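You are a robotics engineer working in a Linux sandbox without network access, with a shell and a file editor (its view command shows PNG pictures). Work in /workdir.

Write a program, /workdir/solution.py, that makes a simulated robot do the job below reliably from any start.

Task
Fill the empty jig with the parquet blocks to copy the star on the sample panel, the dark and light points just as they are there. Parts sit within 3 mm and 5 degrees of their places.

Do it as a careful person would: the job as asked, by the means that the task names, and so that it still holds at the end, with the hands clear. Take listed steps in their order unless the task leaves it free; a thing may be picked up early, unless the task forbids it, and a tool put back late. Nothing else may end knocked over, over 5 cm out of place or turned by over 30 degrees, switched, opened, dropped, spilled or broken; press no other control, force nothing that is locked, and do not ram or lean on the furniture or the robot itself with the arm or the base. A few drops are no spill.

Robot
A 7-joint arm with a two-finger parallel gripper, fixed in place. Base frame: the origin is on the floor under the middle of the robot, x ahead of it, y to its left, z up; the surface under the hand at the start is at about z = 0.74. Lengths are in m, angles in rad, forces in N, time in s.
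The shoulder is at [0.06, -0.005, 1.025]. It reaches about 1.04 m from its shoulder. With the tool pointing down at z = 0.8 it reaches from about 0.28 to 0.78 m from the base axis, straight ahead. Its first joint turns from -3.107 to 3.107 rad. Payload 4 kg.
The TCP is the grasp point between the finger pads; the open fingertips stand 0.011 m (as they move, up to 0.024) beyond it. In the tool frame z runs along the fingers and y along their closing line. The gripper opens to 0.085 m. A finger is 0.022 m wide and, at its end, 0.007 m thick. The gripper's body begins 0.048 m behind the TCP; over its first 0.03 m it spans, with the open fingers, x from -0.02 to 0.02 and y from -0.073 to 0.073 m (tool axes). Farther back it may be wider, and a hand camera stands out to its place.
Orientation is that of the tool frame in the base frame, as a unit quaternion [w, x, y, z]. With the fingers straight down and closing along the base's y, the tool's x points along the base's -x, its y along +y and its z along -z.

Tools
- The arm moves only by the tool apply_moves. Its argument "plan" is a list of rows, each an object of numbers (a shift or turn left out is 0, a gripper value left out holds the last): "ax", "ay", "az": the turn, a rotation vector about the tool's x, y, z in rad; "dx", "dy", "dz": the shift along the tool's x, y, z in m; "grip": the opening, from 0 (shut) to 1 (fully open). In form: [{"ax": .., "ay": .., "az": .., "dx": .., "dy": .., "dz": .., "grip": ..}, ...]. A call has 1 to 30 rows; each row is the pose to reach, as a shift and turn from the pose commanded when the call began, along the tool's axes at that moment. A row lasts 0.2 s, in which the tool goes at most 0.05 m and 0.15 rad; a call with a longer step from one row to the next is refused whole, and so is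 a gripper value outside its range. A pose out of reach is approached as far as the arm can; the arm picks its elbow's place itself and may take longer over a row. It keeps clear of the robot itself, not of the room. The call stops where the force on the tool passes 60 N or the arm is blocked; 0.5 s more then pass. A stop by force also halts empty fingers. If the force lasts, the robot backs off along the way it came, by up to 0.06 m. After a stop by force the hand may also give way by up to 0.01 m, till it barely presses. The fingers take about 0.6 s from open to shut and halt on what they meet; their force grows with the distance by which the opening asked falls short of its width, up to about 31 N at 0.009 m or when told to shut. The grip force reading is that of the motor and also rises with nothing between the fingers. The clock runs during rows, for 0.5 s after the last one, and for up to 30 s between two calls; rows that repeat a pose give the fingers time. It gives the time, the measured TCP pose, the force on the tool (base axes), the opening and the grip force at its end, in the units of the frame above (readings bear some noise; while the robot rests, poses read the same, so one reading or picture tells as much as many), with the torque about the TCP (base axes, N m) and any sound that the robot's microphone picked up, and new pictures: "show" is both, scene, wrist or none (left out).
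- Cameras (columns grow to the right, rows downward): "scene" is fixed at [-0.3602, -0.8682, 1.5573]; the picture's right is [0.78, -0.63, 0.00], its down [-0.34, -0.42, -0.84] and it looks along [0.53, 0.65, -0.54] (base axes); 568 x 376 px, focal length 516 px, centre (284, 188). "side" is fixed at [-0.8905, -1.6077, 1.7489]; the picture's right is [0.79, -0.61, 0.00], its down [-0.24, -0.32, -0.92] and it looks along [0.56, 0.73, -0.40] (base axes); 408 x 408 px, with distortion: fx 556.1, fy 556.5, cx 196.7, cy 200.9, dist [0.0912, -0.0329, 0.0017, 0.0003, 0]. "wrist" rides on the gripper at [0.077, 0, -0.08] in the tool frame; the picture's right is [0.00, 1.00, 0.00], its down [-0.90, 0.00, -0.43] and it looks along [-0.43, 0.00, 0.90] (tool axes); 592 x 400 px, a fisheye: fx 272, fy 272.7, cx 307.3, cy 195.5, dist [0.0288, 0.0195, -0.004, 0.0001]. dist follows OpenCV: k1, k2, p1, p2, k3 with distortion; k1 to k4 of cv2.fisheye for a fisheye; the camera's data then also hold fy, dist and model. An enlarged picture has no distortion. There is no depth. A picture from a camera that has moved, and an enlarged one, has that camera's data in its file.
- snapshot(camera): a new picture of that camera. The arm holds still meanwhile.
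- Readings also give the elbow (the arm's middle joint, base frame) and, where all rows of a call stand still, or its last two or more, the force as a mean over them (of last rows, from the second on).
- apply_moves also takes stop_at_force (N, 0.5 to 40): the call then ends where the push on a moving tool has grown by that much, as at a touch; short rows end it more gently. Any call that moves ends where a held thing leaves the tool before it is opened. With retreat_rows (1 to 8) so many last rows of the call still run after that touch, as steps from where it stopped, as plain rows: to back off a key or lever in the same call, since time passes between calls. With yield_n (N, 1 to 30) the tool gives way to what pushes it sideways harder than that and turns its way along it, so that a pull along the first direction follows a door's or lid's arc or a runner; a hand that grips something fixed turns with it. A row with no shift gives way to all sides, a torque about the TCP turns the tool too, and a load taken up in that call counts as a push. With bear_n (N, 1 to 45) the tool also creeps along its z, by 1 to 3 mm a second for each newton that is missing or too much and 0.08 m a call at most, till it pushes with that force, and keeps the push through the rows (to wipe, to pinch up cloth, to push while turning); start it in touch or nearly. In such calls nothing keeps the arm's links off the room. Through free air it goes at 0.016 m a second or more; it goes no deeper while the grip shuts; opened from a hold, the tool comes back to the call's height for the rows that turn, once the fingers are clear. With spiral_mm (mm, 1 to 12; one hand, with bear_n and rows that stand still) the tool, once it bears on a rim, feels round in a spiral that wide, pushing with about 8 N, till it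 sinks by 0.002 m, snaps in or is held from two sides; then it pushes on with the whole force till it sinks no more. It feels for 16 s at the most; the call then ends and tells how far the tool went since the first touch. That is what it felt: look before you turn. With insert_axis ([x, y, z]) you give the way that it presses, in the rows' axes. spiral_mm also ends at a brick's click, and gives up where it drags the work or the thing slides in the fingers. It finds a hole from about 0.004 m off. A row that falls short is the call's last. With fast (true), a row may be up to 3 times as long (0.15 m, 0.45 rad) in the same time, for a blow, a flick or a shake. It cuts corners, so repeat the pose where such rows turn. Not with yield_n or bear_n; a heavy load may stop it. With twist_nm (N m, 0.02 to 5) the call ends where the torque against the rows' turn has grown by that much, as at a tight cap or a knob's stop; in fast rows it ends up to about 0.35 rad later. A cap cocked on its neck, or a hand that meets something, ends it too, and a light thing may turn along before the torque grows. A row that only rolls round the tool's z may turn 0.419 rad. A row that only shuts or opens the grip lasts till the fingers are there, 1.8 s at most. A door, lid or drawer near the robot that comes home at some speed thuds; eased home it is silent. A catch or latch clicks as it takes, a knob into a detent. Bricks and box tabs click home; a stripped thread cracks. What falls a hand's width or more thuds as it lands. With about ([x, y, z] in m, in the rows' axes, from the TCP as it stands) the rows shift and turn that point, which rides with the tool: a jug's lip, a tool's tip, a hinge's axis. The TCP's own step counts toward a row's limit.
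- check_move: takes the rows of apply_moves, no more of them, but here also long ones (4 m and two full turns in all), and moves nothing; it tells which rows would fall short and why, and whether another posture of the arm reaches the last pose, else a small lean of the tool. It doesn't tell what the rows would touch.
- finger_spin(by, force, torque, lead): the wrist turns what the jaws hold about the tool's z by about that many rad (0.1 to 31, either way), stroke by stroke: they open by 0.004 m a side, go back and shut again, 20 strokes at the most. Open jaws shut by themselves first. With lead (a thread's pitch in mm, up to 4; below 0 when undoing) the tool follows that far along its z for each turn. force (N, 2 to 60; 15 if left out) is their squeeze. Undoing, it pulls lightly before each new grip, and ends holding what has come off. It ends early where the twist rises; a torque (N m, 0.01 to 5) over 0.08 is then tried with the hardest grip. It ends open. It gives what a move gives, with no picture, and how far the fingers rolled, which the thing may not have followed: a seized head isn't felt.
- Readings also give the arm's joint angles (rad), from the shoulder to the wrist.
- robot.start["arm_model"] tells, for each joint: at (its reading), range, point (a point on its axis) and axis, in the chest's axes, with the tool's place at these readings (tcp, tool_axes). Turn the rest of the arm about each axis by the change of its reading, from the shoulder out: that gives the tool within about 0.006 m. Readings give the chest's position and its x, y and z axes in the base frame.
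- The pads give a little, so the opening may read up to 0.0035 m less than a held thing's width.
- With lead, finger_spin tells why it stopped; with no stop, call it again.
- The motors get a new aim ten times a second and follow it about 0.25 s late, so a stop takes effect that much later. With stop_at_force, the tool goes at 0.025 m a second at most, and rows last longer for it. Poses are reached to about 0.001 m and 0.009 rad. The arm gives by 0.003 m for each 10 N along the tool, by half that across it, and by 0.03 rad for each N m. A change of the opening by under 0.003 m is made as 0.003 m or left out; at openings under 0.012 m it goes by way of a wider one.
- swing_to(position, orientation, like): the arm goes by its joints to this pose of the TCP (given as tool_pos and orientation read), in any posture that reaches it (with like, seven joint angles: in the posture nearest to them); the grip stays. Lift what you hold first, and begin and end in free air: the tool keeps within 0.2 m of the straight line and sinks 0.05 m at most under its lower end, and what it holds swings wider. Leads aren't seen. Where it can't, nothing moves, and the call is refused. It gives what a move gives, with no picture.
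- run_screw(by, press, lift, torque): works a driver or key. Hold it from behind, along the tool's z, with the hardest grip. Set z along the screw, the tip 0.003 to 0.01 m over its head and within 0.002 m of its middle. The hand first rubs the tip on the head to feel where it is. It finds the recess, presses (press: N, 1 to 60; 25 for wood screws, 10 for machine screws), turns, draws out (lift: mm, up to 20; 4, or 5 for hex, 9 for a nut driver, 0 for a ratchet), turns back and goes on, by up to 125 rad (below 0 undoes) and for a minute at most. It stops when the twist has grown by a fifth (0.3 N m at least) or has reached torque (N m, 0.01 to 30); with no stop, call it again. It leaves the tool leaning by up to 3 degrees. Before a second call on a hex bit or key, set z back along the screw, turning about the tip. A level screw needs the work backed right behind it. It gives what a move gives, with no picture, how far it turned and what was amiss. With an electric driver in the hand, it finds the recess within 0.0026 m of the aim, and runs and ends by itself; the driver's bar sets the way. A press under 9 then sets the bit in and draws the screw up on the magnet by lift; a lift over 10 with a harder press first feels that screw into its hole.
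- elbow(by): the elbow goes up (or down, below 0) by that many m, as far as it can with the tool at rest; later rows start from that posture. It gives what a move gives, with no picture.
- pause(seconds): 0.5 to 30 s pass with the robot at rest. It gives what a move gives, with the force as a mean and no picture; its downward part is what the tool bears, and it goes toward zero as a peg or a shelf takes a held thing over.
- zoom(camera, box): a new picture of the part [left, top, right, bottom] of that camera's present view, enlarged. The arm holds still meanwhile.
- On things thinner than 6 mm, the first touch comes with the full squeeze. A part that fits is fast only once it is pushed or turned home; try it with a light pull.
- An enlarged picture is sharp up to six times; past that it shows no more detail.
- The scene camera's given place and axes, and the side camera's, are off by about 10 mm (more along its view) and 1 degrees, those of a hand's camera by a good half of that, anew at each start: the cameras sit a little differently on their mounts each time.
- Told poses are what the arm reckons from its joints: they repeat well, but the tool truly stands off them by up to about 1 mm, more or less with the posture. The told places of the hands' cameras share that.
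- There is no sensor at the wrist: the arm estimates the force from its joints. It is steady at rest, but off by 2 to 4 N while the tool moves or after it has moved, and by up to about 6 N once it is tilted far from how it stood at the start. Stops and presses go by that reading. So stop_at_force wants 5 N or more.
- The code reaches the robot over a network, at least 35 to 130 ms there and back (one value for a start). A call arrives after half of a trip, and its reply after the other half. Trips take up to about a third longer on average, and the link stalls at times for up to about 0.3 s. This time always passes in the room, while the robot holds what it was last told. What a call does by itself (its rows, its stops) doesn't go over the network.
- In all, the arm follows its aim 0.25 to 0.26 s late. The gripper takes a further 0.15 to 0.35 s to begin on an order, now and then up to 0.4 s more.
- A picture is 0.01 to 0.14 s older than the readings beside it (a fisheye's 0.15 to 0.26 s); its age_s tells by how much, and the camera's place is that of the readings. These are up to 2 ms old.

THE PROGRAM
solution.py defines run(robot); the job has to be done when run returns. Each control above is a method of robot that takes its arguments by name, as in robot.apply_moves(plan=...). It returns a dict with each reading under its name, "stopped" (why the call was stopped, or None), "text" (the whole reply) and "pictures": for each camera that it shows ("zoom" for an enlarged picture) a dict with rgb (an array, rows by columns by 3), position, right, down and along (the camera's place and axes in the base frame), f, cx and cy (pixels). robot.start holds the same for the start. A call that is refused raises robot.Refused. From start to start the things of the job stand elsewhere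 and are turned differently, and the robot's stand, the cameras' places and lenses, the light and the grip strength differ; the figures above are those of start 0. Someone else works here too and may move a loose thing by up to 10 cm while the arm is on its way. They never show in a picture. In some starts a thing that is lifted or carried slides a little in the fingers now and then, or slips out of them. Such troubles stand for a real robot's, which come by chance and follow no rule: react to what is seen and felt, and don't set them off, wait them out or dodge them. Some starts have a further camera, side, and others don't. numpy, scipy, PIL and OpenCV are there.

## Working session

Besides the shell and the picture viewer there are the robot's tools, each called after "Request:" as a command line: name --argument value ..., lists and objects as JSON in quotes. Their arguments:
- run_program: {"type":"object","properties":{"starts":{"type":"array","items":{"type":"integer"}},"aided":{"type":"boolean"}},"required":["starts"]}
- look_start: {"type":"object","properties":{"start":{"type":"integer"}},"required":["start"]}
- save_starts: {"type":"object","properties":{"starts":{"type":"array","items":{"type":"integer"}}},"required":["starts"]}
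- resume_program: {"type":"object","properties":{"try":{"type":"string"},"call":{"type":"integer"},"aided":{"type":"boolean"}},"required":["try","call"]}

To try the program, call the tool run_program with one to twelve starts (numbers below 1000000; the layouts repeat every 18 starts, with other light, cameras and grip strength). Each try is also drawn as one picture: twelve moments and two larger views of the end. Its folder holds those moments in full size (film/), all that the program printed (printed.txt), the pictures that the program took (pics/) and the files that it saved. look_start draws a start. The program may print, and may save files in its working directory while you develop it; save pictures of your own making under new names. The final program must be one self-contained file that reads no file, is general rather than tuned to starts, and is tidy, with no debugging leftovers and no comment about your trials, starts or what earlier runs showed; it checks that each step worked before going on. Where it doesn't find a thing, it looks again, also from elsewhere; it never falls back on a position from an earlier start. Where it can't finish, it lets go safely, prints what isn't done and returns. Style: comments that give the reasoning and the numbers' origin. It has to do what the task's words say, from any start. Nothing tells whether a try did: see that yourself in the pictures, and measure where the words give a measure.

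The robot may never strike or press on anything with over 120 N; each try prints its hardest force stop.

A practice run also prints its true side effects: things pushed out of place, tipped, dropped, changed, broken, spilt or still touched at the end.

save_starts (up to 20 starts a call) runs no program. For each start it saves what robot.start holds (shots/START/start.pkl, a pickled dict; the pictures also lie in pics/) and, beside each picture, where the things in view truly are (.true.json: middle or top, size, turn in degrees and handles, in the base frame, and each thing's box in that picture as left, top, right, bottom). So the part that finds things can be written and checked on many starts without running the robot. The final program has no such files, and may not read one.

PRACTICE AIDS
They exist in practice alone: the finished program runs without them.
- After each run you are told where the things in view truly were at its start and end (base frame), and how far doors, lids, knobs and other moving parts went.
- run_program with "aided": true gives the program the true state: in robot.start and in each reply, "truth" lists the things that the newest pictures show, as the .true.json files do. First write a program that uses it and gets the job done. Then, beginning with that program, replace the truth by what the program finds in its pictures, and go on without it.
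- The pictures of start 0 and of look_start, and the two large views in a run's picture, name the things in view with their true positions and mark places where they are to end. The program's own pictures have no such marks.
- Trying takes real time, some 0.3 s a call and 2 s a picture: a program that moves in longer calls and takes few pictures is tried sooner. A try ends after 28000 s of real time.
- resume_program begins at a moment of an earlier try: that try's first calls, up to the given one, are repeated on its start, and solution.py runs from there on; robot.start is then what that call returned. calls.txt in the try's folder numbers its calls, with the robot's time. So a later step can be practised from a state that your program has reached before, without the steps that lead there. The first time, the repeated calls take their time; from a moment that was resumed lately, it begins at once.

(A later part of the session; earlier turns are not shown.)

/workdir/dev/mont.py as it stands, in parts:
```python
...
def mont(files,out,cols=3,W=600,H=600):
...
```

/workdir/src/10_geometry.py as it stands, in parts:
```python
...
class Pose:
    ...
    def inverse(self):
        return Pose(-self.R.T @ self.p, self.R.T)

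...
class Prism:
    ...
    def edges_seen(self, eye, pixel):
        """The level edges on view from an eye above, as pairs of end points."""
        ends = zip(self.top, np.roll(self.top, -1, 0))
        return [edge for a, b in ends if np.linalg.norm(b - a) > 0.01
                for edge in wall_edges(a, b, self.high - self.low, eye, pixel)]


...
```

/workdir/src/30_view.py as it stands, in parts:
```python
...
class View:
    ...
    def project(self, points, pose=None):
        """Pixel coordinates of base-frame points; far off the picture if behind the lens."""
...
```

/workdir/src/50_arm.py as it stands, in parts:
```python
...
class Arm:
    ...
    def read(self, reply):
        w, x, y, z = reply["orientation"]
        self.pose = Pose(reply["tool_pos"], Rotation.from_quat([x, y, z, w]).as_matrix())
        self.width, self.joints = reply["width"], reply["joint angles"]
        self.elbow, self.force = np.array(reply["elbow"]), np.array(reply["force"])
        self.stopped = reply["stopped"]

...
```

```bash
cd /workdir && ls -la . src dev && cat src/00_head.py src/10_geometry.py src/20_parts.py
```

```text
.:
total 72
drwxr-xr-x 10 agent agent  4096 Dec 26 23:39 .
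drwxr-xr-x 22 root  root   4096 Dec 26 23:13 ..
drwxr-xr-x  2 agent agent  4096 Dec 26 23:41 __pycache__
drwxr-xr-x  2 agent agent  4096 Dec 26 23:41 dev
drwxr-xr-x  2 agent agent  4096 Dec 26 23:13 pics
drwxr-xr-x 25 agent agent  4096 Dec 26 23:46 runs
drwxr-xr-x 20 agent agent  4096 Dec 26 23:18 shots
-rw-r--r--  1 agent agent 29928 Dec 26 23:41 solution.py
drwxr-xr-x  2 agent agent  4096 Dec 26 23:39 src
drwxr-xr-x  3 agent agent  4096 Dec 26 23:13 start0
drwxr-xr-x  2 agent agent  4096 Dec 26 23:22 view

dev:
total 64
drwxr-xr-x  2 agent agent 4096 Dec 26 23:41 .
drwxr-xr-x 10 agent agent 4096 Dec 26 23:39 ..
-rw-r--r--  1 agent agent 3207 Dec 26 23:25 ba0.py
-rw-r--r--  1 agent agent 1501 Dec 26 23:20 base0.py
-rwxr-xr-x  1 agent agent  167 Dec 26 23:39 build.sh
-rw-r--r--  1 agent agent 1164 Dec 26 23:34 dims.py
-rw-r--r--  1 agent agent 2083 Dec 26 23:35 easel0.py
-rw-r--r--  1 agent agent 1625 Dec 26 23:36 hand0.py
-rw-r--r--  1 agent agent  986 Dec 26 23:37 lib.py
-rw-r--r--  1 agent agent  437 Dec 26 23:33 logm.py
-rw-r--r--  1 agent agent  879 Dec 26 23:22 mont.py
-rw-r--r--  1 agent agent  697 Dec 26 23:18 sheet.py
-rw-r--r--  1 agent agent  480 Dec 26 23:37 t_jig.py
-rw-r--r--  1 agent agent  553 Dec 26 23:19 truth.py
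-rw-r--r--  1 agent agent  536 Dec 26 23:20 truth2.py
-rw-r--r--  1 agent agent 1178 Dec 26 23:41 x_survey.py

src:
total 52
drwxr-xr-x  2 agent agent 4096 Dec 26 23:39 .
drwxr-xr-x 10 agent agent 4096 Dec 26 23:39 ..
-rw-r--r--  1 agent agent  161 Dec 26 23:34 00_head.py
-rw-r--r--  1 agent agent 6260 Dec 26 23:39 10_geometry.py
-rw-r--r--  1 agent agent 5278 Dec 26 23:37 20_parts.py
-rw-r--r--  1 agent agent 8914 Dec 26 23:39 30_view.py
-rw-r--r--  1 agent agent 2048 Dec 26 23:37 40_find.py
-rw-r--r--  1 agent agent 6089 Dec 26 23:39 50_arm.py
import cv2
import numpy as np
from scipy.ndimage import gaussian_filter1d
from scipy.optimize import least_squares
from scipy.spatial.transform import Rotation

# ---------------------------------------------------------------- geometry

UP = np.array([0.0, 0.0, 1.0])


def turn(vector):
    """Rotation matrix of a rotation vector."""
    return Rotation.from_rotvec(vector).as_matrix()


def turn_vector(matrix):
    return Rotation.from_matrix(matrix).as_rotvec()


def wrap(angle, period=2 * np.pi):
    return (angle + period / 2) % period - period / 2


def heading(angle):
    return np.array([np.cos(angle), np.sin(angle), 0.0])


class Pose:
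    """A place p and axes R (columns). pose @ pose chains, pose(points) maps points."""

    def __init__(self, p=(0, 0, 0), R=None):
        self.p = np.array(p, float)
        self.R = np.eye(3) if R is None else np.array(R, float)

    @staticmethod
    def flat(x, y, z, yaw):
        return Pose((x, y, z), turn(UP * yaw))

    def __matmul__(self, other):
        return Pose(self.p + self.R @ other.p, self.R @ other.R)

    def __call__(self, points):
        return np.asarray(points) @ self.R.T + self.p

    def inverse(self):
        return Pose(-self.R.T @ self.p, self.R.T)

    def shifted(self, by):
        return Pose(self.p + by, self.R)

    def at_height(self, z):
        return Pose((self.p[0], self.p[1], z), self.R)

    def nudged(self, step):
        """Shifted and turned by six numbers along and about its own axes."""
        return self @ Pose(step[:3], turn(step[3:]))

    def step_to(self, other):
        """The six numbers that nudge this pose into the other."""
        relative = self.inverse() @ other
        return np.r_[relative.p, turn_vector(relative.R)]

    @property
    def yaw(self):
        return np.arctan2(self.R[1, 0], self.R[0, 0])

    @property
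    def tilt(self):
        """Angle of the z axis from the vertical, whether it points up or down."""
        return np.arccos(min(1.0, abs(self.R[2, 2])))


# A stance is a tool pose as six numbers: x, y, z, the yaw of the camera's side, and the lean
# of the fingers from straight down as a rotation vector's x and y. The yaw is not wrapped, so
# a straight line between two stances never winds the last joint past its end.
FINGERS_DOWN = np.diag([1.0, -1.0, -1.0])


def stance_axes(stances):
    stances = np.atleast_2d(stances)
    lean = np.c_[stances[:, 4:], np.zeros(len(stances))]
    return turn(lean) @ turn(np.outer(stances[:, 3], UP)) @ FINGERS_DOWN


def pose_of(stance):
    return Pose(stance[:3], stance_axes(stance)[0])


def stance_of(pose, yaw_near):
    axis = np.cross(-UP, pose.R[:, 2])
    lean = axis / np.sinc(pose.tilt / np.pi)
    yaw = Pose(R=turn(-lean) @ pose.R).yaw
    return np.r_[pose.p, yaw_near + wrap(yaw - yaw_near), lean[:2]]


def raised(stance, by):
    return stance + np.r_[0, 0, by, 0, 0, 0]


def at_height(stance, z):
    return raised(stance, z - stance[2])


def between(start, end, shift, angle):
    """Stances from just after start to end, at most `shift` and `angle` apart."""
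    way = end - start
    count = int(np.ceil(max(np.linalg.norm(way[:3]) / shift, np.linalg.norm(way[3:]) / angle, 1e-6)))
    return start + np.outer(np.arange(1, count + 1) / count, way)


def rectangle(x0, x1, y0, y1):
    return np.array([[x0, y0], [x1, y0], [x1, y1], [x0, y1]], float)


class Prism:
    """A convex outline (anticlockwise) drawn out along z from low to high."""

    def __init__(self, outline, low, high):
        self.outline, self.low, self.high = np.array(outline, float), low, high
        count = len(self.outline)
        sides = np.roll(self.outline, -1, 0) - self.outline
        outward = np.c_[sides[:, 1], -sides[:, 0]] / np.linalg.norm(sides, axis=1)[:, None]
        # Faces: the sides, then the top, then the underside.
        self.normals = np.vstack([np.c_[outward, np.zeros(count)], UP, -UP])
        self.offsets = np.r_[(outward * self.outline).sum(1), high, -low]
        self.top = np.c_[self.outline, np.full(count, high)]
        self.foot = np.c_[self.outline, np.full(count, low)]
        self.corners = np.vstack([self.top, self.foot])

    def distance(self, points):
        """How far points lie outside (never overstated; below 0 inside)."""
        gaps = points @ self.normals.T - self.offsets
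        side, end = gaps[..., :-2].max(-1), gaps[..., -2:].max(-1)
        return np.hypot(np.maximum(side, 0), np.maximum(end, 0)) + np.minimum(np.maximum(side, end), 0)

    def hides(self, eye, points, margin=0.0):
        """Which points cannot be seen from the eye, were the prism larger by the margin."""
        room = self.offsets + margin - self.normals @ eye
        rate = (points - eye) @ self.normals.T
        rate = np.where(np.abs(rate) < 1e-12, 1e-12, rate)
        share = room / rate
        enter = np.where(rate < 0, share, 0).max(-1)
        leave = np.where(rate > 0, share, 1).min(-1)
        return enter < np.minimum(leave, 1)

    def edges_seen(self, eye, pixel):
        """The level edges on view from an eye above, as pairs of end points."""
        ends = zip(self.top, np.roll(self.top, -1, 0))
        return [edge for a, b in ends if np.linalg.norm(b - a) > 0.01
                for edge in wall_edges(a, b, self.high - self.low, eye, pixel)]


def wall_edges(a, b, height, eye, pixel):
    """What shows of the top edge a-b and the foot of a wall that faces to the right of it."""
    outward = np.cross(b - a, UP) / np.linalg.norm(b - a)
    sight = eye - (a + b) / 2
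    apparent = height * (outward @ sight) / np.linalg.norm(sight) / pixel
    if apparent < 0.3:
        return [(a, b)]
    if apparent < 2.5:  # the two edges would blur into one
        return []
    return [(a, b), (a - UP * height, b - UP * height)]


def points_along(edges, spacing, trim):
    """Evenly spaced points on edges, with each one's direction and the number of its edge."""
    points, directions, numbers = [], [], []
    for number, (a, b) in enumerate(edges):
        length = np.linalg.norm(b - a)
        steps = np.linspace(trim, length - trim, max(2, int((length - 2 * trim) / spacing) + 1))
        points.append(a + np.outer(steps, (b - a) / length))
        directions.append(np.tile((b - a) / length, (len(steps), 1)))
        numbers.append(np.full(len(steps), number))
    return np.vstack(points), np.vstack(directions), np.concatenate(numbers)


# ---------------------------------------------------------------- the parts and the hand
# Sizes were measured in enlarged hand-camera pictures and with the gripper.

BENCH_Z = 0.740
THICKNESS = 0.022
FLOOR_Z = BENCH_Z + 0.012  # the jig's floor
FRAME_Z = BENCH_Z + 0.022  # the top of its frame
LAID_Z = FLOOR_Z + THICKNESS  # the top of a block in the jig
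INNER, OUTER = 0.0896, 0.1046  # half widths of the frame
SIDE = 0.052  # side of the pattern's squares and diamonds
SQUARE, DIAMOND, TRIANGLE = 0.0512, 0.0360, 0.0358  # widths across; a triangle's is its height
EIGHTH = np.pi / 4


class Shape:
    """A kind of block. Its frame lies in the top face, midway between the fingers that hold it."""

    def __init__(self, outline, period, grips, spare_grips=()):
        self.prism = Prism(outline, -THICKNESS, 0.0)
        self.period = period  # the least turn after which it looks the same
        # A grip is (closing direction, width, centre). Spare ones serve only to fetch a block.
        self.grips, self.spare_grips = list(grips), list(spare_grips)
        self.radius = np.linalg.norm(self.prism.outline, axis=1).max()


def cut_tips(outline, depth=0.0013):
    """Cuts back the acute corners, which are rounded on the blocks."""
    corners = []
    for before, at, after in zip(np.roll(outline, 1, 0), outline, np.roll(outline, -1, 0)):
        ways = [(end - at) / np.linalg.norm(end - at) for end in (before, after)]
        corners += [at + depth * way for way in ways] if ways[0] @ ways[1] > 0.5 else [at]
    return np.array(corners)


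def make_shapes():
    long, short = DIAMOND / 2 / np.sin(EIGHTH / 2), DIAMOND / 2 / np.cos(EIGHTH / 2)
    half, middle = TRIANGLE / 2, (0.0, 0.0)
    diamond = Shape(cut_tips(np.array([[long, 0], [0, short], [-long, 0], [0, -short]])), np.pi,
                    [(1.5 * EIGHTH, DIAMOND, middle), (2.5 * EIGHTH, DIAMOND, middle)])
    square = Shape(rectangle(-SQUARE / 2, SQUARE / 2, -SQUARE / 2, SQUARE / 2), np.pi / 2,
                   [(0.0, SQUARE, middle), (np.pi / 2, SQUARE, middle)])
    # A triangle has no parallel sides: it is held between its long side and its square
    # corner, or at a pinch between a short side and the sharp corner facing it.
    triangle = Shape(cut_tips(np.array([[half, -TRIANGLE], [half, TRIANGLE], [-half, 0]])), 2 * np.pi,
                     [(0.0, TRIANGLE - 0.0003, middle)],
                     [(side * EIGHTH, 0.0495, (0.002, side * (half - 0.0025))) for side in (1, -1)])
    return {"square": square, "triangle": triangle, "dark": diamond, "light": diamond}


SHAPES = make_shapes()

# The jig, in a frame on the middle of its rim's top.
JIG_BOX = Prism(rectangle(-OUTER, OUTER, -OUTER, OUTER), BENCH_Z - FRAME_Z, 0.0)
JIG_BATTEN = Prism(rectangle(INNER, OUTER, -OUTER, OUTER), BENCH_Z - FRAME_Z, 0.0)
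JIG_BRACKET = Prism(rectangle(OUTER, OUTER + 0.023, -0.012, 0.012), BENCH_Z - FRAME_Z, BENCH_Z - FRAME_Z + 0.006)
QUARTERS = [Pose.flat(0, 0, 0, k * np.pi / 2) for k in range(4)]

# The sample, in a frame on the bench under its star with x away from the viewer: the panel
# leans at 60 degrees, and a wedge (side outline drawn across its width) encloses it all.
PANEL = Pose((0, 0, 0.104), turn((0, -np.pi / 3, 0)))
EASEL = Prism([(-0.072, 0), (0.128, 0), (0.098, 0.215), (0.072, 0.230), (-0.072, 0.006)], -0.106, 0.106)
EASEL_FRAME = Pose(R=turn((np.pi / 2, 0, 0)))

FULL_OPEN = 0.085


def fingertip(width):
    """How far the fingertips stand beyond the TCP: they swing on 57.5 mm links."""
    return np.sqrt(0.0575 ** 2 - (width / 2 - 0.0055) ** 2) - 0.0335


def finger_balls(width):
    """Balls (x, y, z, radius in the tool frame) that fill the two fingers."""
    tip, balls = fingertip(width), []
    for side in (-1, 1):
        balls += [(x, side * (width / 2 + y), tip - 0.002, 0.002)
                  for x in (-0.009, -0.003, 0.003, 0.009) for y in (0.002, 0.005)]
        balls += [(x, side * (width / 2 + 0.007), tip - back, 0.007)
                  for x in (-0.004, 0.004) for back in (0.012, 0.022, 0.032)]
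    return np.array(balls)


def body_balls(width):
    """Balls that fill the linkages, the gripper, the wrist and what is mounted on them."""
    tip, balls = fingertip(width), []
    for side in (-1, 1):
        balls += [(0, side * (width / 2 + 0.014), tip - 0.050, 0.020)]
        balls += [(0, side * (width / 4 + 0.034), tip - back, 0.022) for back in (0.07, 0.09)]
    balls += [(0, 0, -0.085, 0.040), (0, 0, -0.12, 0.046), (0, 0, -0.16, 0.046), (0, 0, -0.21, 0.046),
              (0, 0, -0.26, 0.050), (0, 0, -0.31, 0.060)]
    balls += [(0.084, 0, -0.095, 0.027), (-0.048, 0, -0.095, 0.028), (-0.048, 0, -0.125, 0.028)]
    balls += [(0.062, y, -0.152, 0.027) for y in (-0.025, 0, 0.025)]
    return np.array(balls)


def hand_screens(width):
    """Boxes (tool frame) round what the hand camera sees of the hand."""
    tip, boxes = fingertip(width), [Prism(rectangle(-0.03, 0.03, -0.05, 0.05), -0.12, -0.045)]
    for side in (-1, 1):
        for half, near, far, end in ((0.0125, -0.001, 0.016, tip + 0.0015), (0.021, -0.004, 0.04, tip - 0.034)):
            y = sorted((side * (width / 2 + near), side * (width / 2 + far)))
            boxes.append(Prism(rectangle(-half, half, *y), -0.07, end))
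    return boxes
```

```bash
cd /workdir && cat src/30_view.py src/40_find.py src/50_arm.py
```

```text
# ---------------------------------------------------------------- pictures

class View:
    """A picture with its camera. `mount` corrects the camera's told pose."""

    def __init__(self, picture, mount=None, hand=()):
        axes = np.array([picture["right"], picture["down"], picture["along"]], float).T
        self.told = Pose(picture["position"], Rotation.from_matrix(axes).as_matrix())
        self.pose = self.told @ mount if mount else self.told
        self.hand = list(hand)  # (prism, pose) of what rides in front of the lens
        self.rgb = cv2.GaussianBlur(np.asarray(picture["rgb"], np.float32), (0, 0), 0.6)
        self.size = np.array(self.rgb.shape[1::-1])
        self.f = np.array([picture["f"], picture.get("fy", picture["f"])], float)
        # The told centre counts from the picture's corner, arrays from the first pixel's middle.
        self.centre = np.array([picture["cx"], picture["cy"]], float) - 0.5
        self.model = picture.get("model") if picture.get("dist") is not None else None
        self.dist = picture.get("dist")

    def project(self, points, pose=None):
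        """Pixel coordinates of base-frame points; far off the picture if behind the lens."""
        pose = pose or self.pose
        local = (np.asarray(points) - pose.p) @ pose.R
        radius = np.maximum(np.hypot(local[..., 0], local[..., 1]), 1e-9)
        angle = np.arctan2(radius, local[..., 2])
        if self.model == "fisheye":
            square = angle ** 2
            k = self.dist
            reach = angle * (1 + square * (k[0] + square * (k[1] + square * (k[2] + square * k[3]))))
            limit = 1.08  # the lens's image circle ends a little farther out
        else:
            reach, limit = np.tan(np.minimum(angle, 1.4)), 1.4
            if self.model:
                reach, limit = reach * (1 + reach ** 2 * (self.dist[0] + reach ** 2 * self.dist[1])), 0.8
        reach = np.where(angle < limit, reach, 50.0)
        return local[..., :2] * (reach / radius)[..., None] * self.f + self.centre

    def sees(self, points, screens=(), border=2):
        """Which points are in the picture, hidden neither by the hand nor by the screens."""
        pixels = self.project(points)
        seen = ((pixels >= border) & (pixels <= self.size - 1 - border)).all(-1)
        for prism, pose in self.hand + list(screens):
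            into = pose.inverse()
            seen[seen] = ~prism.hides(into(self.pose.p), into(points[seen]))
        return seen

    def sample(self, pixels, image=None):
        """Colours at a rows-by-columns array of pixel coordinates."""
        pixels = pixels.astype(np.float32)
        return cv2.remap(self.rgb if image is None else image, pixels[..., 0], pixels[..., 1],
                         cv2.INTER_LINEAR, borderMode=cv2.BORDER_REPLICATE)

    def colour_at(self, points):
        return np.median(self.sample(self.project(points)[None])[0], axis=0)

    def pixel_size(self, point):
        return np.linalg.norm(point - self.pose.p) / self.f[0]


class EdgeScan:
    """The picture's contrast across the edges of a model, at many points along them."""

    STEP = 0.25  # pixels between samples across an edge

    def __init__(self, view, pose, edges, reach, screens=(), spacing=0.0015, trim=0.003):
        points, directions, numbers = points_along(edges, spacing, trim)
        seen = view.sees(pose(points), screens, border=4)
        self.view, self.share_seen = view, seen.mean()
        self.points, directions, self.numbers = points[seen], directions[seen], numbers[seen]
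        if not len(self.points):
            return
        self.pixels = view.project(pose(self.points))
        along = view.project(pose(self.points + 1e-3 * directions)) - self.pixels
        self.across = np.c_[along[:, 1], -along[:, 0]] / np.linalg.norm(along, axis=1)[:, None]
        half = int((reach / view.pixel_size(pose.p) + 3) / self.STEP)
        self.offsets = np.arange(-half, half + 1) * self.STEP
        colours = view.sample(self.pixels[:, None] + self.offsets[None, :, None] * self.across[:, None])
        # Averaging along each edge subdues grain; the root makes dark wood count like light wood.
        for number in np.unique(self.numbers):
            mine = self.numbers == number
            colours[mine] = gaussian_filter1d(colours[mine], 1.0, axis=0, mode="nearest")
        slope = gaussian_filter1d(colours, 0.6 / self.STEP, axis=1, order=1, mode="nearest") / self.STEP
        self.slope = np.linalg.norm(slope, axis=2)
        self.strength = self.slope / np.sqrt(colours.mean(2) + 10)

    def shifts(self, pose, camera=None):
        """How far, in pixels across the edges, the points move if the model stands at pose."""
        return ((self.view.project(pose(self.points), camera) - self.pixels) * self.across).sum(1)

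    def gradient(self, pose):
        return np.stack([self.shifts(pose.nudged(1e-4 * unit)) - self.shifts(pose) for unit in np.eye(6)], 1) / 1e-4

    def score(self, shifts, blur):
        """Mean edge evidence (0 to 1) for each row of shifts."""
        evidence = self.strength ** 2 / (self.strength ** 2 + 0.5 ** 2)
        evidence = gaussian_filter1d(evidence, blur / self.STEP, axis=1, mode="nearest")
        index = np.rint((shifts - self.offsets[0]) / self.STEP).astype(int).clip(0, len(self.offsets) - 1)
        return evidence[np.arange(len(self.points)), index].mean(-1)

    def peaks(self, shifts, window):
        """For each point the offset of the clearest edge near its shift, and a weight for it."""
        slope = self.slope
        is_peak = np.zeros(slope.shape, bool)
        is_peak[:, 1:-1] = (slope[:, 1:-1] >= slope[:, :-2]) & (slope[:, 1:-1] > slope[:, 2:])
        away = (self.offsets - shifts[:, None]) / window
        merit = is_peak * np.minimum(self.strength, 1.5) * np.exp(-away ** 2) * (np.abs(away) < 1.5)
        rows, best = np.arange(len(slope)), merit.argmax(1).clip(1, len(self.offsets) - 2)
        before, at, after = (slope[rows, best + k] for k in (-1, 0, 1))
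        between = 0.5 * (before - after) / np.minimum(before - 2 * at + after, -1e-6)
        strength = self.strength[rows, best] * (merit[rows, best] > 0)
        return self.offsets[best] + self.STEP * between.clip(-1, 1), np.clip((strength - 0.15) / 0.5, 0, 1)


def fit_edges(view, edges_of, prior, spread, screens=(), spacing=0.0015):
    """Pose of a model whose edges lie best on the picture's edges.

    edges_of(eye, pixel) lists the model's edges seen from an eye in its own frame. The pose is
    sought within `spread` (six numbers, along and about the model's own axes; 0 is fixed)
    of the prior. Gives the pose and the share of the model's edges that was found.
    """
    spread = np.array(spread, float)
    pixel = view.pixel_size(prior.p)
    edges = edges_of(prior.inverse()(view.pose.p), pixel)
    if not edges:
        return prior, 0.0
    extent = max(np.linalg.norm(end) for edge in edges for end in edge)
    reach = np.linalg.norm(spread[:3]) + extent * np.linalg.norm(spread[3:])
    scan = EdgeScan(view, prior, edges, reach, screens, spacing)
    if len(scan.points) < 12:
        return prior, 0.0

    # Coarse search over all edges at once, so that one wrong edge cannot capture the fit.
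    gradient = scan.gradient(prior)
    random = np.random.default_rng(0)
    best = np.zeros((1, 6))
    for scale in (1.0, 0.4, 0.2, 0.1):
        steps = np.repeat(best, 2400 // len(best), 0)
        steps = (steps + scale * spread * random.uniform(-1, 1, steps.shape)).clip(-spread, spread)
        steps = np.vstack([best, steps])
        blur = max(0.5, 0.15 * scale * np.abs(gradient * spread).sum(1).mean())
        away = ((steps / np.maximum(spread, 1e-9)) ** 2).sum(1)
        merit = scan.score(steps @ gradient.T, blur) * (1 - 0.02 * away)
        best = steps[np.argsort(-merit)[:12]]
    pose = prior.nudged(best[0])

    # Least squares on the edges found. Neighbouring points err together, so each counts
    # as good to a pixel only, against a prior that is good to half the spread.
    free = spread > 0
    stiffness = (2 / spread[free]) ** 2
    for window in (2.5, 1.5):
        scan = EdgeScan(view, pose, edges, 3 * pixel, screens, spacing)
        if len(scan.points) < 12:
            return prior, 0.0
        found, trust = scan.peaks(np.zeros(len(scan.points)), window)
        gradient = scan.gradient(pose)[:, free]
        for _ in range(5):
            miss = found - scan.shifts(pose)
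            weight = trust / (1 + (miss / (0.4 * window)) ** 2)
            step = np.zeros(6)
            step[free] = np.linalg.solve(gradient.T @ (gradient * weight[:, None]) + np.diag(stiffness),
                                         gradient.T @ (weight * miss) - stiffness * prior.step_to(pose)[free])
            pose = pose.nudged(step)
    return pose, float(np.mean((trust > 0.1) & (np.abs(found - scan.shifts(pose)) < 1.0)))


# ---------------------------------------------------------------- finding things

class Grid:
    """A square grid in plan; rows run along its y, columns along its x."""

    def __init__(self, centre, half, cell, yaw=0.0):
        self.frame, self.cell = Pose.flat(centre[0], centre[1], 0, yaw), cell
        self.middle = int(half / cell)
        axis = np.arange(-self.middle, self.middle + 1) * cell
        x, y = np.meshgrid(axis, axis)
        self.ground = self.frame(np.dstack([x, y, np.zeros_like(x)]))

    def at(self, z):
        return self.ground + UP * z


def warmth(rgb):
    """Red against blue: high on wood, whatever its brightness."""
    return np.log((rgb[..., 0] + 6) / (rgb[..., 2] + 6))


def lightness(rgb):
    return np.log(rgb.mean(-1) + 6)


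def find_jig(view, near):
    """Rough pose of the jig (a square ring of wood round a bare floor) and a score, or None."""
    cell, best = 0.004, (None, 0.0)
    wood = (warmth(view.rgb) + 0.3 * lightness(view.rgb)).astype(np.float32)
    ring = int(round((INNER + OUTER) / 2 / cell))
    for yaw in np.radians(np.arange(0, 90, 5)):
        grid = Grid(near, 0.7, cell, yaw)
        points = grid.at(FRAME_Z)
        seen = view.sees(points).astype(np.float32)
        image = view.sample(view.project(points), wood)
        total = []
        for axis, size in ((0, (2 * ring - 8, 3)), (1, (3, 2 * ring - 8))):
            share = cv2.blur(seen, size)
            bar = cv2.blur(image * seen, size) / np.maximum(share, 1e-3)
            ridge = (bar - np.maximum(np.roll(bar, 5, axis), np.roll(bar, -5, axis))).clip(0, 0.4)
            ridge *= np.minimum(np.roll(share, 5, axis), np.roll(share, -5, axis)) > 0.3
            total += [np.roll(ridge, way * ring, axis) for way in (1, -1)]
        score = np.sort(total, 0)[:3].mean(0)  # the best side is left out: single bars abound
        index = np.unravel_index(score.argmax(), score.shape)
        if score[index] > best[1]:
            best = (Pose.flat(*points[index], yaw), float(score[index]))
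    return best


# ---------------------------------------------------------------- the arm

class Trouble(Exception):
    """A step did not work out; the message says which."""


class Arm:
    """Moves the tool between stances and takes the hand camera's pictures."""

    def __init__(self, robot):
        self.robot = robot
        start = robot.start
        model = start["arm_model"]
        shoulder, elbow, wrist = (np.array(model["point"][i]) for i in (1, 3, 5))
        self.shoulder = np.array(start["chest position"]) + np.r_[model["point"][0][:2], shoulder[2]]
        self.upper, self.fore = np.linalg.norm(elbow - shoulder), np.linalg.norm(wrist - elbow)
        self.hand = np.linalg.norm(model["tcp"] - wrist)
        self.read(start)
        self.aim = self.pose  # the pose last commanded, from which rows count
        self.mount = Pose()  # the hand camera's true pose in its told one
        self.lens = View(start["pictures"]["wrist"])
        self.camera = self.pose.inverse() @ self.lens.told

    def read(self, reply):
        w, x, y, z = reply["orientation"]
        self.pose = Pose(reply["tool_pos"], Rotation.from_quat([x, y, z, w]).as_matrix())
        self.width, self.joints = reply["width"], reply["joint angles"]
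        self.elbow, self.force = np.array(reply["elbow"]), np.array(reply["force"])
        self.stopped = reply["stopped"]

    def bearing(self, point):
        return np.arctan2(point[1] - self.shoulder[1], point[0] - self.shoulder[0])

    def radius(self, point):
        return np.hypot(point[0] - self.shoulder[0], point[1] - self.shoulder[1])

    def stance_for(self, pose):
        """The stance of a tool pose, with the last joint within half a turn of its middle."""
        return stance_of(pose, self.bearing(pose.p - self.hand * pose.R[:, 2]))

    @property
    def stance(self):
        wrist = self.pose.p - self.hand * self.pose.R[:, 2]
        return stance_of(self.aim, self.bearing(wrist) + self.joints[6])

    def posture(self, stances):
        """Elbow, wrist and whether the joints allow it, for each stance, with the elbow on top."""
        stances, axes = np.atleast_2d(stances), stance_axes(stances)
        fingers = axes[:, :, 2]
        wrist = stances[:, :3] - self.hand * fingers
        span = np.linalg.norm(wrist - self.shoulder, axis=1, keepdims=True)
        out = (wrist - self.shoulder) / span
        across = np.cross(UP, out)
        across /= np.linalg.norm(across, axis=1, keepdims=True)
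        cosine = ((self.upper ** 2 + span ** 2 - self.fore ** 2) / (2 * self.upper * span)).clip(-1, 1)
        elbow = self.shoulder + self.upper * (cosine * out + np.sqrt(1 - cosine ** 2) * np.cross(out, across))
        forearm = (wrist - elbow) / self.fore
        bend = np.arctan2((np.cross(forearm, fingers) * across).sum(1), (forearm * fingers).sum(1))
        roll = np.arctan2((forearm * axes[:, :, 1]).sum(1), (forearm * axes[:, :, 0]).sum(1))
        # The joints' ranges less a reserve; a straight wrist is singular and is kept off too.
        allowed = ((span[:, 0] > 0.262) & (span[:, 0] < self.upper + self.fore - 0.02)
                   & (bend > 0.15) & (bend < 1.9) & (np.abs(roll) < 2.85))
        return elbow, wrist, allowed

    def send(self, poses, width=None, **options):
        """One call, a row for each pose. True if it was not stopped."""
        rows = [dict(zip(("dx", "dy", "dz", "ax", "ay", "az"), map(float, self.aim.step_to(pose)))) for pose in poses]
        if width is not None:
            for row in rows:
                row["grip"] = float(np.clip(width / FULL_OPEN, 0, 1))
        self.read(self.robot.apply_moves(plan=rows, **options))
        # The commanded pose is not told, so it is reckoned; readings scatter half a millimetre
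        # round it and only keep the reckoning from drifting, except after a stop.
        miss = poses[-1].step_to(self.pose)
        lost = self.stopped or np.linalg.norm(miss[:3]) > 0.002 or np.linalg.norm(miss[3:]) > 0.02
        self.aim = self.pose if lost else poses[-1].nudged(0.2 * miss)
        return not self.stopped

    def move(self, *stances, width=None, step=0.04, settle=0, **options):
        """Straight lines through the stances, resting `settle` rows at the end. True if not stopped."""
        rows, start = [], self.stance
        for number, stance in enumerate(stances):
            # The arm lags its aim by a row and would cut corners, so it rests at them.
            rows += list(between(start, stance, step, 0.14)) + [stance] * (number < len(stances) - 1)
            start = stance
        rows += [start] * settle
        while rows:
            count = min(len(rows), 21)  # 21 rows turn less than half a turn
            if not self.send([pose_of(row) for row in rows[:count]], width, **options):
                return False
            rows = rows[count:]
        return True

    def grip(self, width):
        return self.send([self.aim], width)

    def view(self, picture):
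        tool = View(picture).told @ self.camera.inverse()
        view = View(picture, self.mount, [(box, tool) for box in hand_screens(self.width)])
        view.tool = tool
        return view

    def look(self, points=None):
        """The hand camera's whole picture, or an enlarged one round the points."""
        if points is None:
            return self.view(self.robot.snapshot(camera="wrist")["pictures"]["wrist"])
        pixels = self.lens.project(points, self.pose @ self.camera @ self.mount)
        low = np.clip(pixels.min(0) - 8, (90, 0), self.lens.size - (150, 100))
        high = np.clip(pixels.max(0) + 8, low + 60, self.lens.size - (80, 0))
        box = [int(v) for v in (*low, *high)]
        return self.view(self.robot.zoom(camera="wrist", box=box)["pictures"]["zoom"])

    def stance_to_see(self, point, yaw, z, slant=0.2):
        """Fingers down at height z, with the point `slant` rad from straight under the lens."""
        lens = self.camera.p
        offset = (z - lens[2] - point[2]) * np.tan(slant) - lens[0]
        return np.r_[(point + offset * heading(yaw))[:2], z, yaw, 0, 0]
```

```bash
cd /workdir && cat dev/lib.py dev/mont.py dev/build.sh dev/x_survey.py dev/ba0.py dev/t_jig.py
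```

```text
import glob,pickle,sys,json,time
sys.path.insert(0,'/workdir/dev'); from mont import mont
for f in sorted(glob.glob('/workdir/src/*.py')): exec(compile(open(f).read(),f,'exec'))
def truth(s):
    th={}
    for f in glob.glob(f'/workdir/shots/{s%18}/pics/*.true.json'):
        for t in json.load(open(f))['things']: th[(t['name'],tuple(t['centre']))]=t
    out=[]
    for t in th.values():
        k={'oak square':'square','oak triangle':'triangle','walnut diamond':'dark','maple diamond':'light'}[t['name']]
        out.append((k,Pose.flat(*t['centre'][:2],0.762,np.radians(t['yaw']+(90 if k in('dark','light') else 0)))))
    return out
def bgr(v): return np.ascontiguousarray(v.rgb[:,:,::-1].astype(np.uint8))
def draw(im,v,prism,pose,col=(0,255,0),tops=False):
    for a,b in prism.edges_seen(pose.inverse()(v.pose.p),tops):
        u=v.project(pose(np.linspace(a,b,8)))
        if np.abs(u).max()<3000: cv2.polylines(im,[(u*16).round().astype(np.int32)],False,col,1,cv2.LINE_AA,4)
import sys, cv2, numpy as np
def mont(files,out,cols=3,W=600,H=600):
    ims=[]
    for f in files:
        im=cv2.imread(f) if isinstance(f,str) else f
        s=min(W/im.shape[1],H/im.shape[0]); im=cv2.resize(im,None,fx=s,fy=s,interpolation=cv2.INTER_CUBIC if s>1 else cv2.INTER_AREA)
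        c=np.zeros((H,W,3),np.uint8); c[:im.shape[0],:im.shape[1]]=im[:H,:W]
        if isinstance(f,str): cv2.putText(c,f.split('/')[-1][:-4],(5,18),0,0.6,(0,255,0),1)
        ims.append(c)
    while len(ims)%cols: ims.append(np.zeros((H,W,3),np.uint8))
    cv2.imwrite(out,np.vstack([np.hstack(ims[i:i+cols]) for i in range(0,len(ims),cols)]))
if __name__=='__main__':
    import glob
    d=sys.argv[1]; cols=int(sys.argv[2]); W,H=map(int,sys.argv[3].split('x'))
    fs=[g for n in sys.argv[4:] for g in sorted(glob.glob(f'{d}/pics/{int(n):03d}_*.png'))]
    mont(fs,'view/m.png',cols,W,H)
#!/bin/bash
# build.sh [extra files]: solution.py = the sources (+ development extras)
cd /workdir; cat src/*.py "$@" > solution.py; python3 -m py_compile solution.py
import pickle
def run(robot):
    arm=Arm(robot); log=[]
    found=[find_jig(arm.view(robot.start['pictures']['wrist']),arm.pose.p),find_jig(View(robot.start['pictures']['scene']),arm.pose.p)]
    jig=max(found,key=lambda f:f[1])[0]
    b=arm.bearing(jig.p)
    def rec(tag,name,rep): log.append((tag,rep['pictures'][name],arm.width))
    print('start',arm.joints,np.round(arm.stance,3))
    if arm.joints[1]<0:
        r=robot.elbow(by=0.3); print(r['joint angles'],r['elbow']); arm.read(r)
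    arm.move(at_height(arm.stance,max(1.03,arm.stance[2])))
    sgn=np.sign(arm.joints[6])
    for z,rels in ((1.03,(2.4,0.8,-0.8,-2.4)),(0.87,(-2.4,-0.8,0.8,2.4))):
        for rel in rels:
            st=arm.stance_to_see(jig.p,b+sgn*rel,z)
            ok=arm.move(st,settle=1)
            rec('high' if z>1 else 'low','wrist',robot.snapshot(camera='wrist'))
            if z>1:
                pixels=arm.lens.project(jig(JIG_BOX.corners*1.15),arm.pose@arm.camera)
                rec('zoom','zoom',robot.zoom(camera='wrist',box=[int(v) for v in (*pixels.min(0).clip(0),*pixels.max(0))]))
    print(arm.joints); pickle.dump((robot.start,(jig.p,jig.yaw),log),open('survey.pkl','wb'))
import sys,pickle,numpy as np,cv2
from scipy.spatial.transform import Rotation as Rot
from scipy.optimize import least_squares
from scipy.ndimage import map_coordinates, gaussian_filter1d
sys.path.insert(0,'dev'); from mont import mont
log=pickle.load(open(sys.argv[1]+'/log.pkl','rb'))
V=[e[4]['pictures']['zoom'] for e in log if e[1]=='zoom']
def proj(v,x,P):
    A=np.array([v['right'],v['down'],v['along']]).T
    pos=v['position']+A@x[0:3]; A=A@Rot.from_rotvec(x[3:6]).as_matrix()
    Q=(P-pos)@A
    return Q[:,:2]/Q[:,2:]*v['f']*(1+x[6])+[v['cx']-0.5,v['cy']-0.5]
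# x: 0-5 mount, 6 f, 7,8,9 jig pose, 10 outer half, 11 inner half, 12 top z, 13 floor z
def model(x,t):
    out=[]
    for k in range(4):
        a=x[9]+k*np.pi/2; n=np.array([np.cos(a),np.sin(a),0]); e=np.array([-n[1],n[0],0]); c=np.array([x[7],x[8],0])
        for h,z in ((x[10],x[12]),(x[11],x[12]),(x[11],x[13])):
            out.append(c+n*h+np.outer(t*h,e)+[0,0,z])
    return out
x=np.array([0,0,0,0,0,0,0,0.45,0.015,0,0.104,0.089,0.761,0.749])
t=np.linspace(-.85,.85,30)
def measure(x,rng,kinds):
    M=[]
    for vi,v in enumerate(V):
        g=cv2.GaussianBlur(v['rgb'].astype(np.float32),(0,0),0.7)
        for ei,P in enumerate(model(x,t)):
            if ei%3 not in kinds: continue
            u=proj(v,x,P); d=u[-1]-u[0]; d/=np.linalg.norm(d); n=np.array([-d[1],d[0]])
            c=proj(v,x,np.array([[x[7],x[8],x[12]]]))[0]
            if (u[15]-c)@n<0: n=-n
            s=np.arange(-rng,rng+.01,.25)
            S=u[:,None]+s[None,:,None]*n
            ch=g[:,:,0] if ei%3<2 else g[:,:,0]-g[:,:,2]
            if ei%3==1: ch=g[:,:,1]
            pr=map_coordinates(ch,[S[...,1],S[...,0]],order=3 if rng<5 else 1)
            gr=gaussian_filter1d(pr,2,order=1,axis=1)*(-1 if ei%3==0 else 1)
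            j=gr.argmax(1)
            for i in range(len(t)):
                if S[i].min()>1 and S[i].max()<590 and 0<j[i]<len(s)-1 and gr[i,j[i]]>0.7:
                    a,b,c_=gr[i,j[i]-1:j[i]+2]; o=s[j[i]]+.25*.5*(a-c_)/(a-2*b+c_)
                    M.append((vi,ei,i,*n,n@u[i]+o))
    return np.array(M)
def res(x,M):
    mod=np.array(model(x,t)); r=np.zeros(len(M))
    for vi,v in enumerate(V):
        m=M[:,0]==vi
        u=proj(v,x,mod[M[m,1].astype(int),M[m,2].astype(int)])
        r[m]=(u*M[m,3:5]).sum(1)-M[m,5]
    return r
for rng,kinds,free in [(40,[0],[0,1,2,3,4,5,7,8,9]),(15,[0],[0,1,2,3,4,5,7,8,9,10]),(6,[0],[0,1,2,3,4,5,7,8,9,10]),(5,[0,1,2],[0,1,2,3,4,5,7,8,9,10,11,13]),(3,[0,1,2],[0,1,2,3,4,5,7,8,9,10,11,13]),(3,[0,1,2],[0,1,2,3,4,5,6,7,8,9,10,11,13])]:
    M=measure(x,rng,kinds)
    def f(y):
        z=x.copy(); z[free]=y; return res(z,M)
    s=least_squares(f,x[free],loss='cauchy',f_scale=max(0.5,rng/8),x_scale=0.001); x[free]=s.x
    print(rng,len(M),np.median(abs(s.fun)).round(3),np.round(x*1000,2))
r=res(x,M)
for vi in range(len(V)): print([round(float(np.median(r[(M[:,0]==vi)&(M[:,1]==e)])),2) if ((M[:,0]==vi)&(M[:,1]==e)).any() else None for e in range(12)])
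ims=[]
for v in V[:6]:
    im=v['rgb'][:,:,::-1].copy()
    for P in model(x,t):
        for u in proj(v,x,P): cv2.circle(im,tuple(np.round(u).astype(int)),0,(255,0,0),1)
    ims.append(im)
mont(ims,'view/m.png',3,592,592)
exec(open('dev/lib.py').read())
for s in range(18):
    d=pickle.load(open(f'shots/{s}/start.pkl','rb'))
    q=d['orientation']; T=Pose(d['tool_pos'],Rotation.from_quat(q[1:]+q[:1]).as_matrix())
    o=[]; t=time.time()
    for c,p in d['pictures'].items():
        v=View(p,None,[(b,T) for b in hand_screens(0.085)] if c=='wrist' else ())
        j,sc=find_jig(v,T.p); o.append(f'{c} {np.round(j.p[:2],3)} {np.degrees(j.yaw):.0f} {sc:.2f}')
    print(s,*o,round(time.time()-t,1))
```

```bash
cd /workdir && cat >> dev/lib.py <<'EOF'
def surveys():
    out={}
    for f in glob.glob('/workdir/runs/00[678]_start*/survey.pkl'):
        s=int(f.split('start')[1].split('/')[0]); out[s]=f
    return dict(sorted(out.items()))
class FakeRobot:
    def __init__(s,start): s.start=start
def draw(im,v,prism,pose,col=(0,255,0),sc=1,feet=True):
    ed=prism.edges_seen(pose.inverse()(v.pose.p),1e-9) if feet else list(zip(prism.top,np.roll(prism.top,-1,0)))
    draw_edges(im,v,ed,pose,col,sc)
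def draw_edges(im,v,ed,pose,col=(0,255,0),sc=1):
    for a,b in ed:
        u=(v.project(pose(np.linspace(a,b,8)))+0.5)*sc-0.5
        if np.abs(u).max()<3000*sc: cv2.polylines(im,[(u*16).round().astype(np.int32)],False,col,1,cv2.LINE_AA,4)
EOF
python3 - <<'EOF'
exec(open('dev/lib.py').read())
S=surveys(); print(S)
st,(p,yaw),log=pickle.load(open(S[5],'rb'))
mont([np.ascontiguousarray(l[1]['rgb'][:,:,::-1]) for l in log],'view/m.png',4,444,330)
print([l[0] for l in log]); print(st.keys())
EOF
```

```text
{1: '/workdir/runs/007_start1/survey.pkl', 2: '/workdir/runs/007_start2/survey.pkl', 3: '/workdir/runs/007_start3/survey.pkl', 4: '/workdir/runs/007_start4/survey.pkl', 5: '/workdir/runs/007_start5/survey.pkl', 6: '/workdir/runs/007_start6/survey.pkl', 7: '/workdir/runs/007_start7/survey.pkl', 9: '/workdir/runs/007_start9/survey.pkl', 10: '/workdir/runs/007_start10/survey.pkl', 11: '/workdir/runs/007_start11/survey.pkl', 12: '/workdir/runs/007_start12/survey.pkl', 13: '/workdir/runs/007_start13/survey.pkl', 14: '/workdir/runs/008_start14/survey.pkl', 15: '/workdir/runs/008_start15/survey.pkl', 16: '/workdir/runs/008_start16/survey.pkl', 17: '/workdir/runs/008_start17/survey.pkl', 18: '/workdir/runs/008_start18/survey.pkl', 20: '/workdir/runs/006_start20/survey.pkl', 26: '/workdir/runs/006_start26/survey.pkl'}
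['high', 'zoom', 'high', 'zoom', 'high', 'zoom', 'high', 'zoom', 'low', 'low', 'low', 'low']
dict_keys(['stopped', 'text', 't', 'tool_pos', 'orientation', 'force', 'torque', 'width', 'finger_force', 'joint angles', 'elbow', 'chest position', 'chest axes', 'pictures', 'arm_model'])
```

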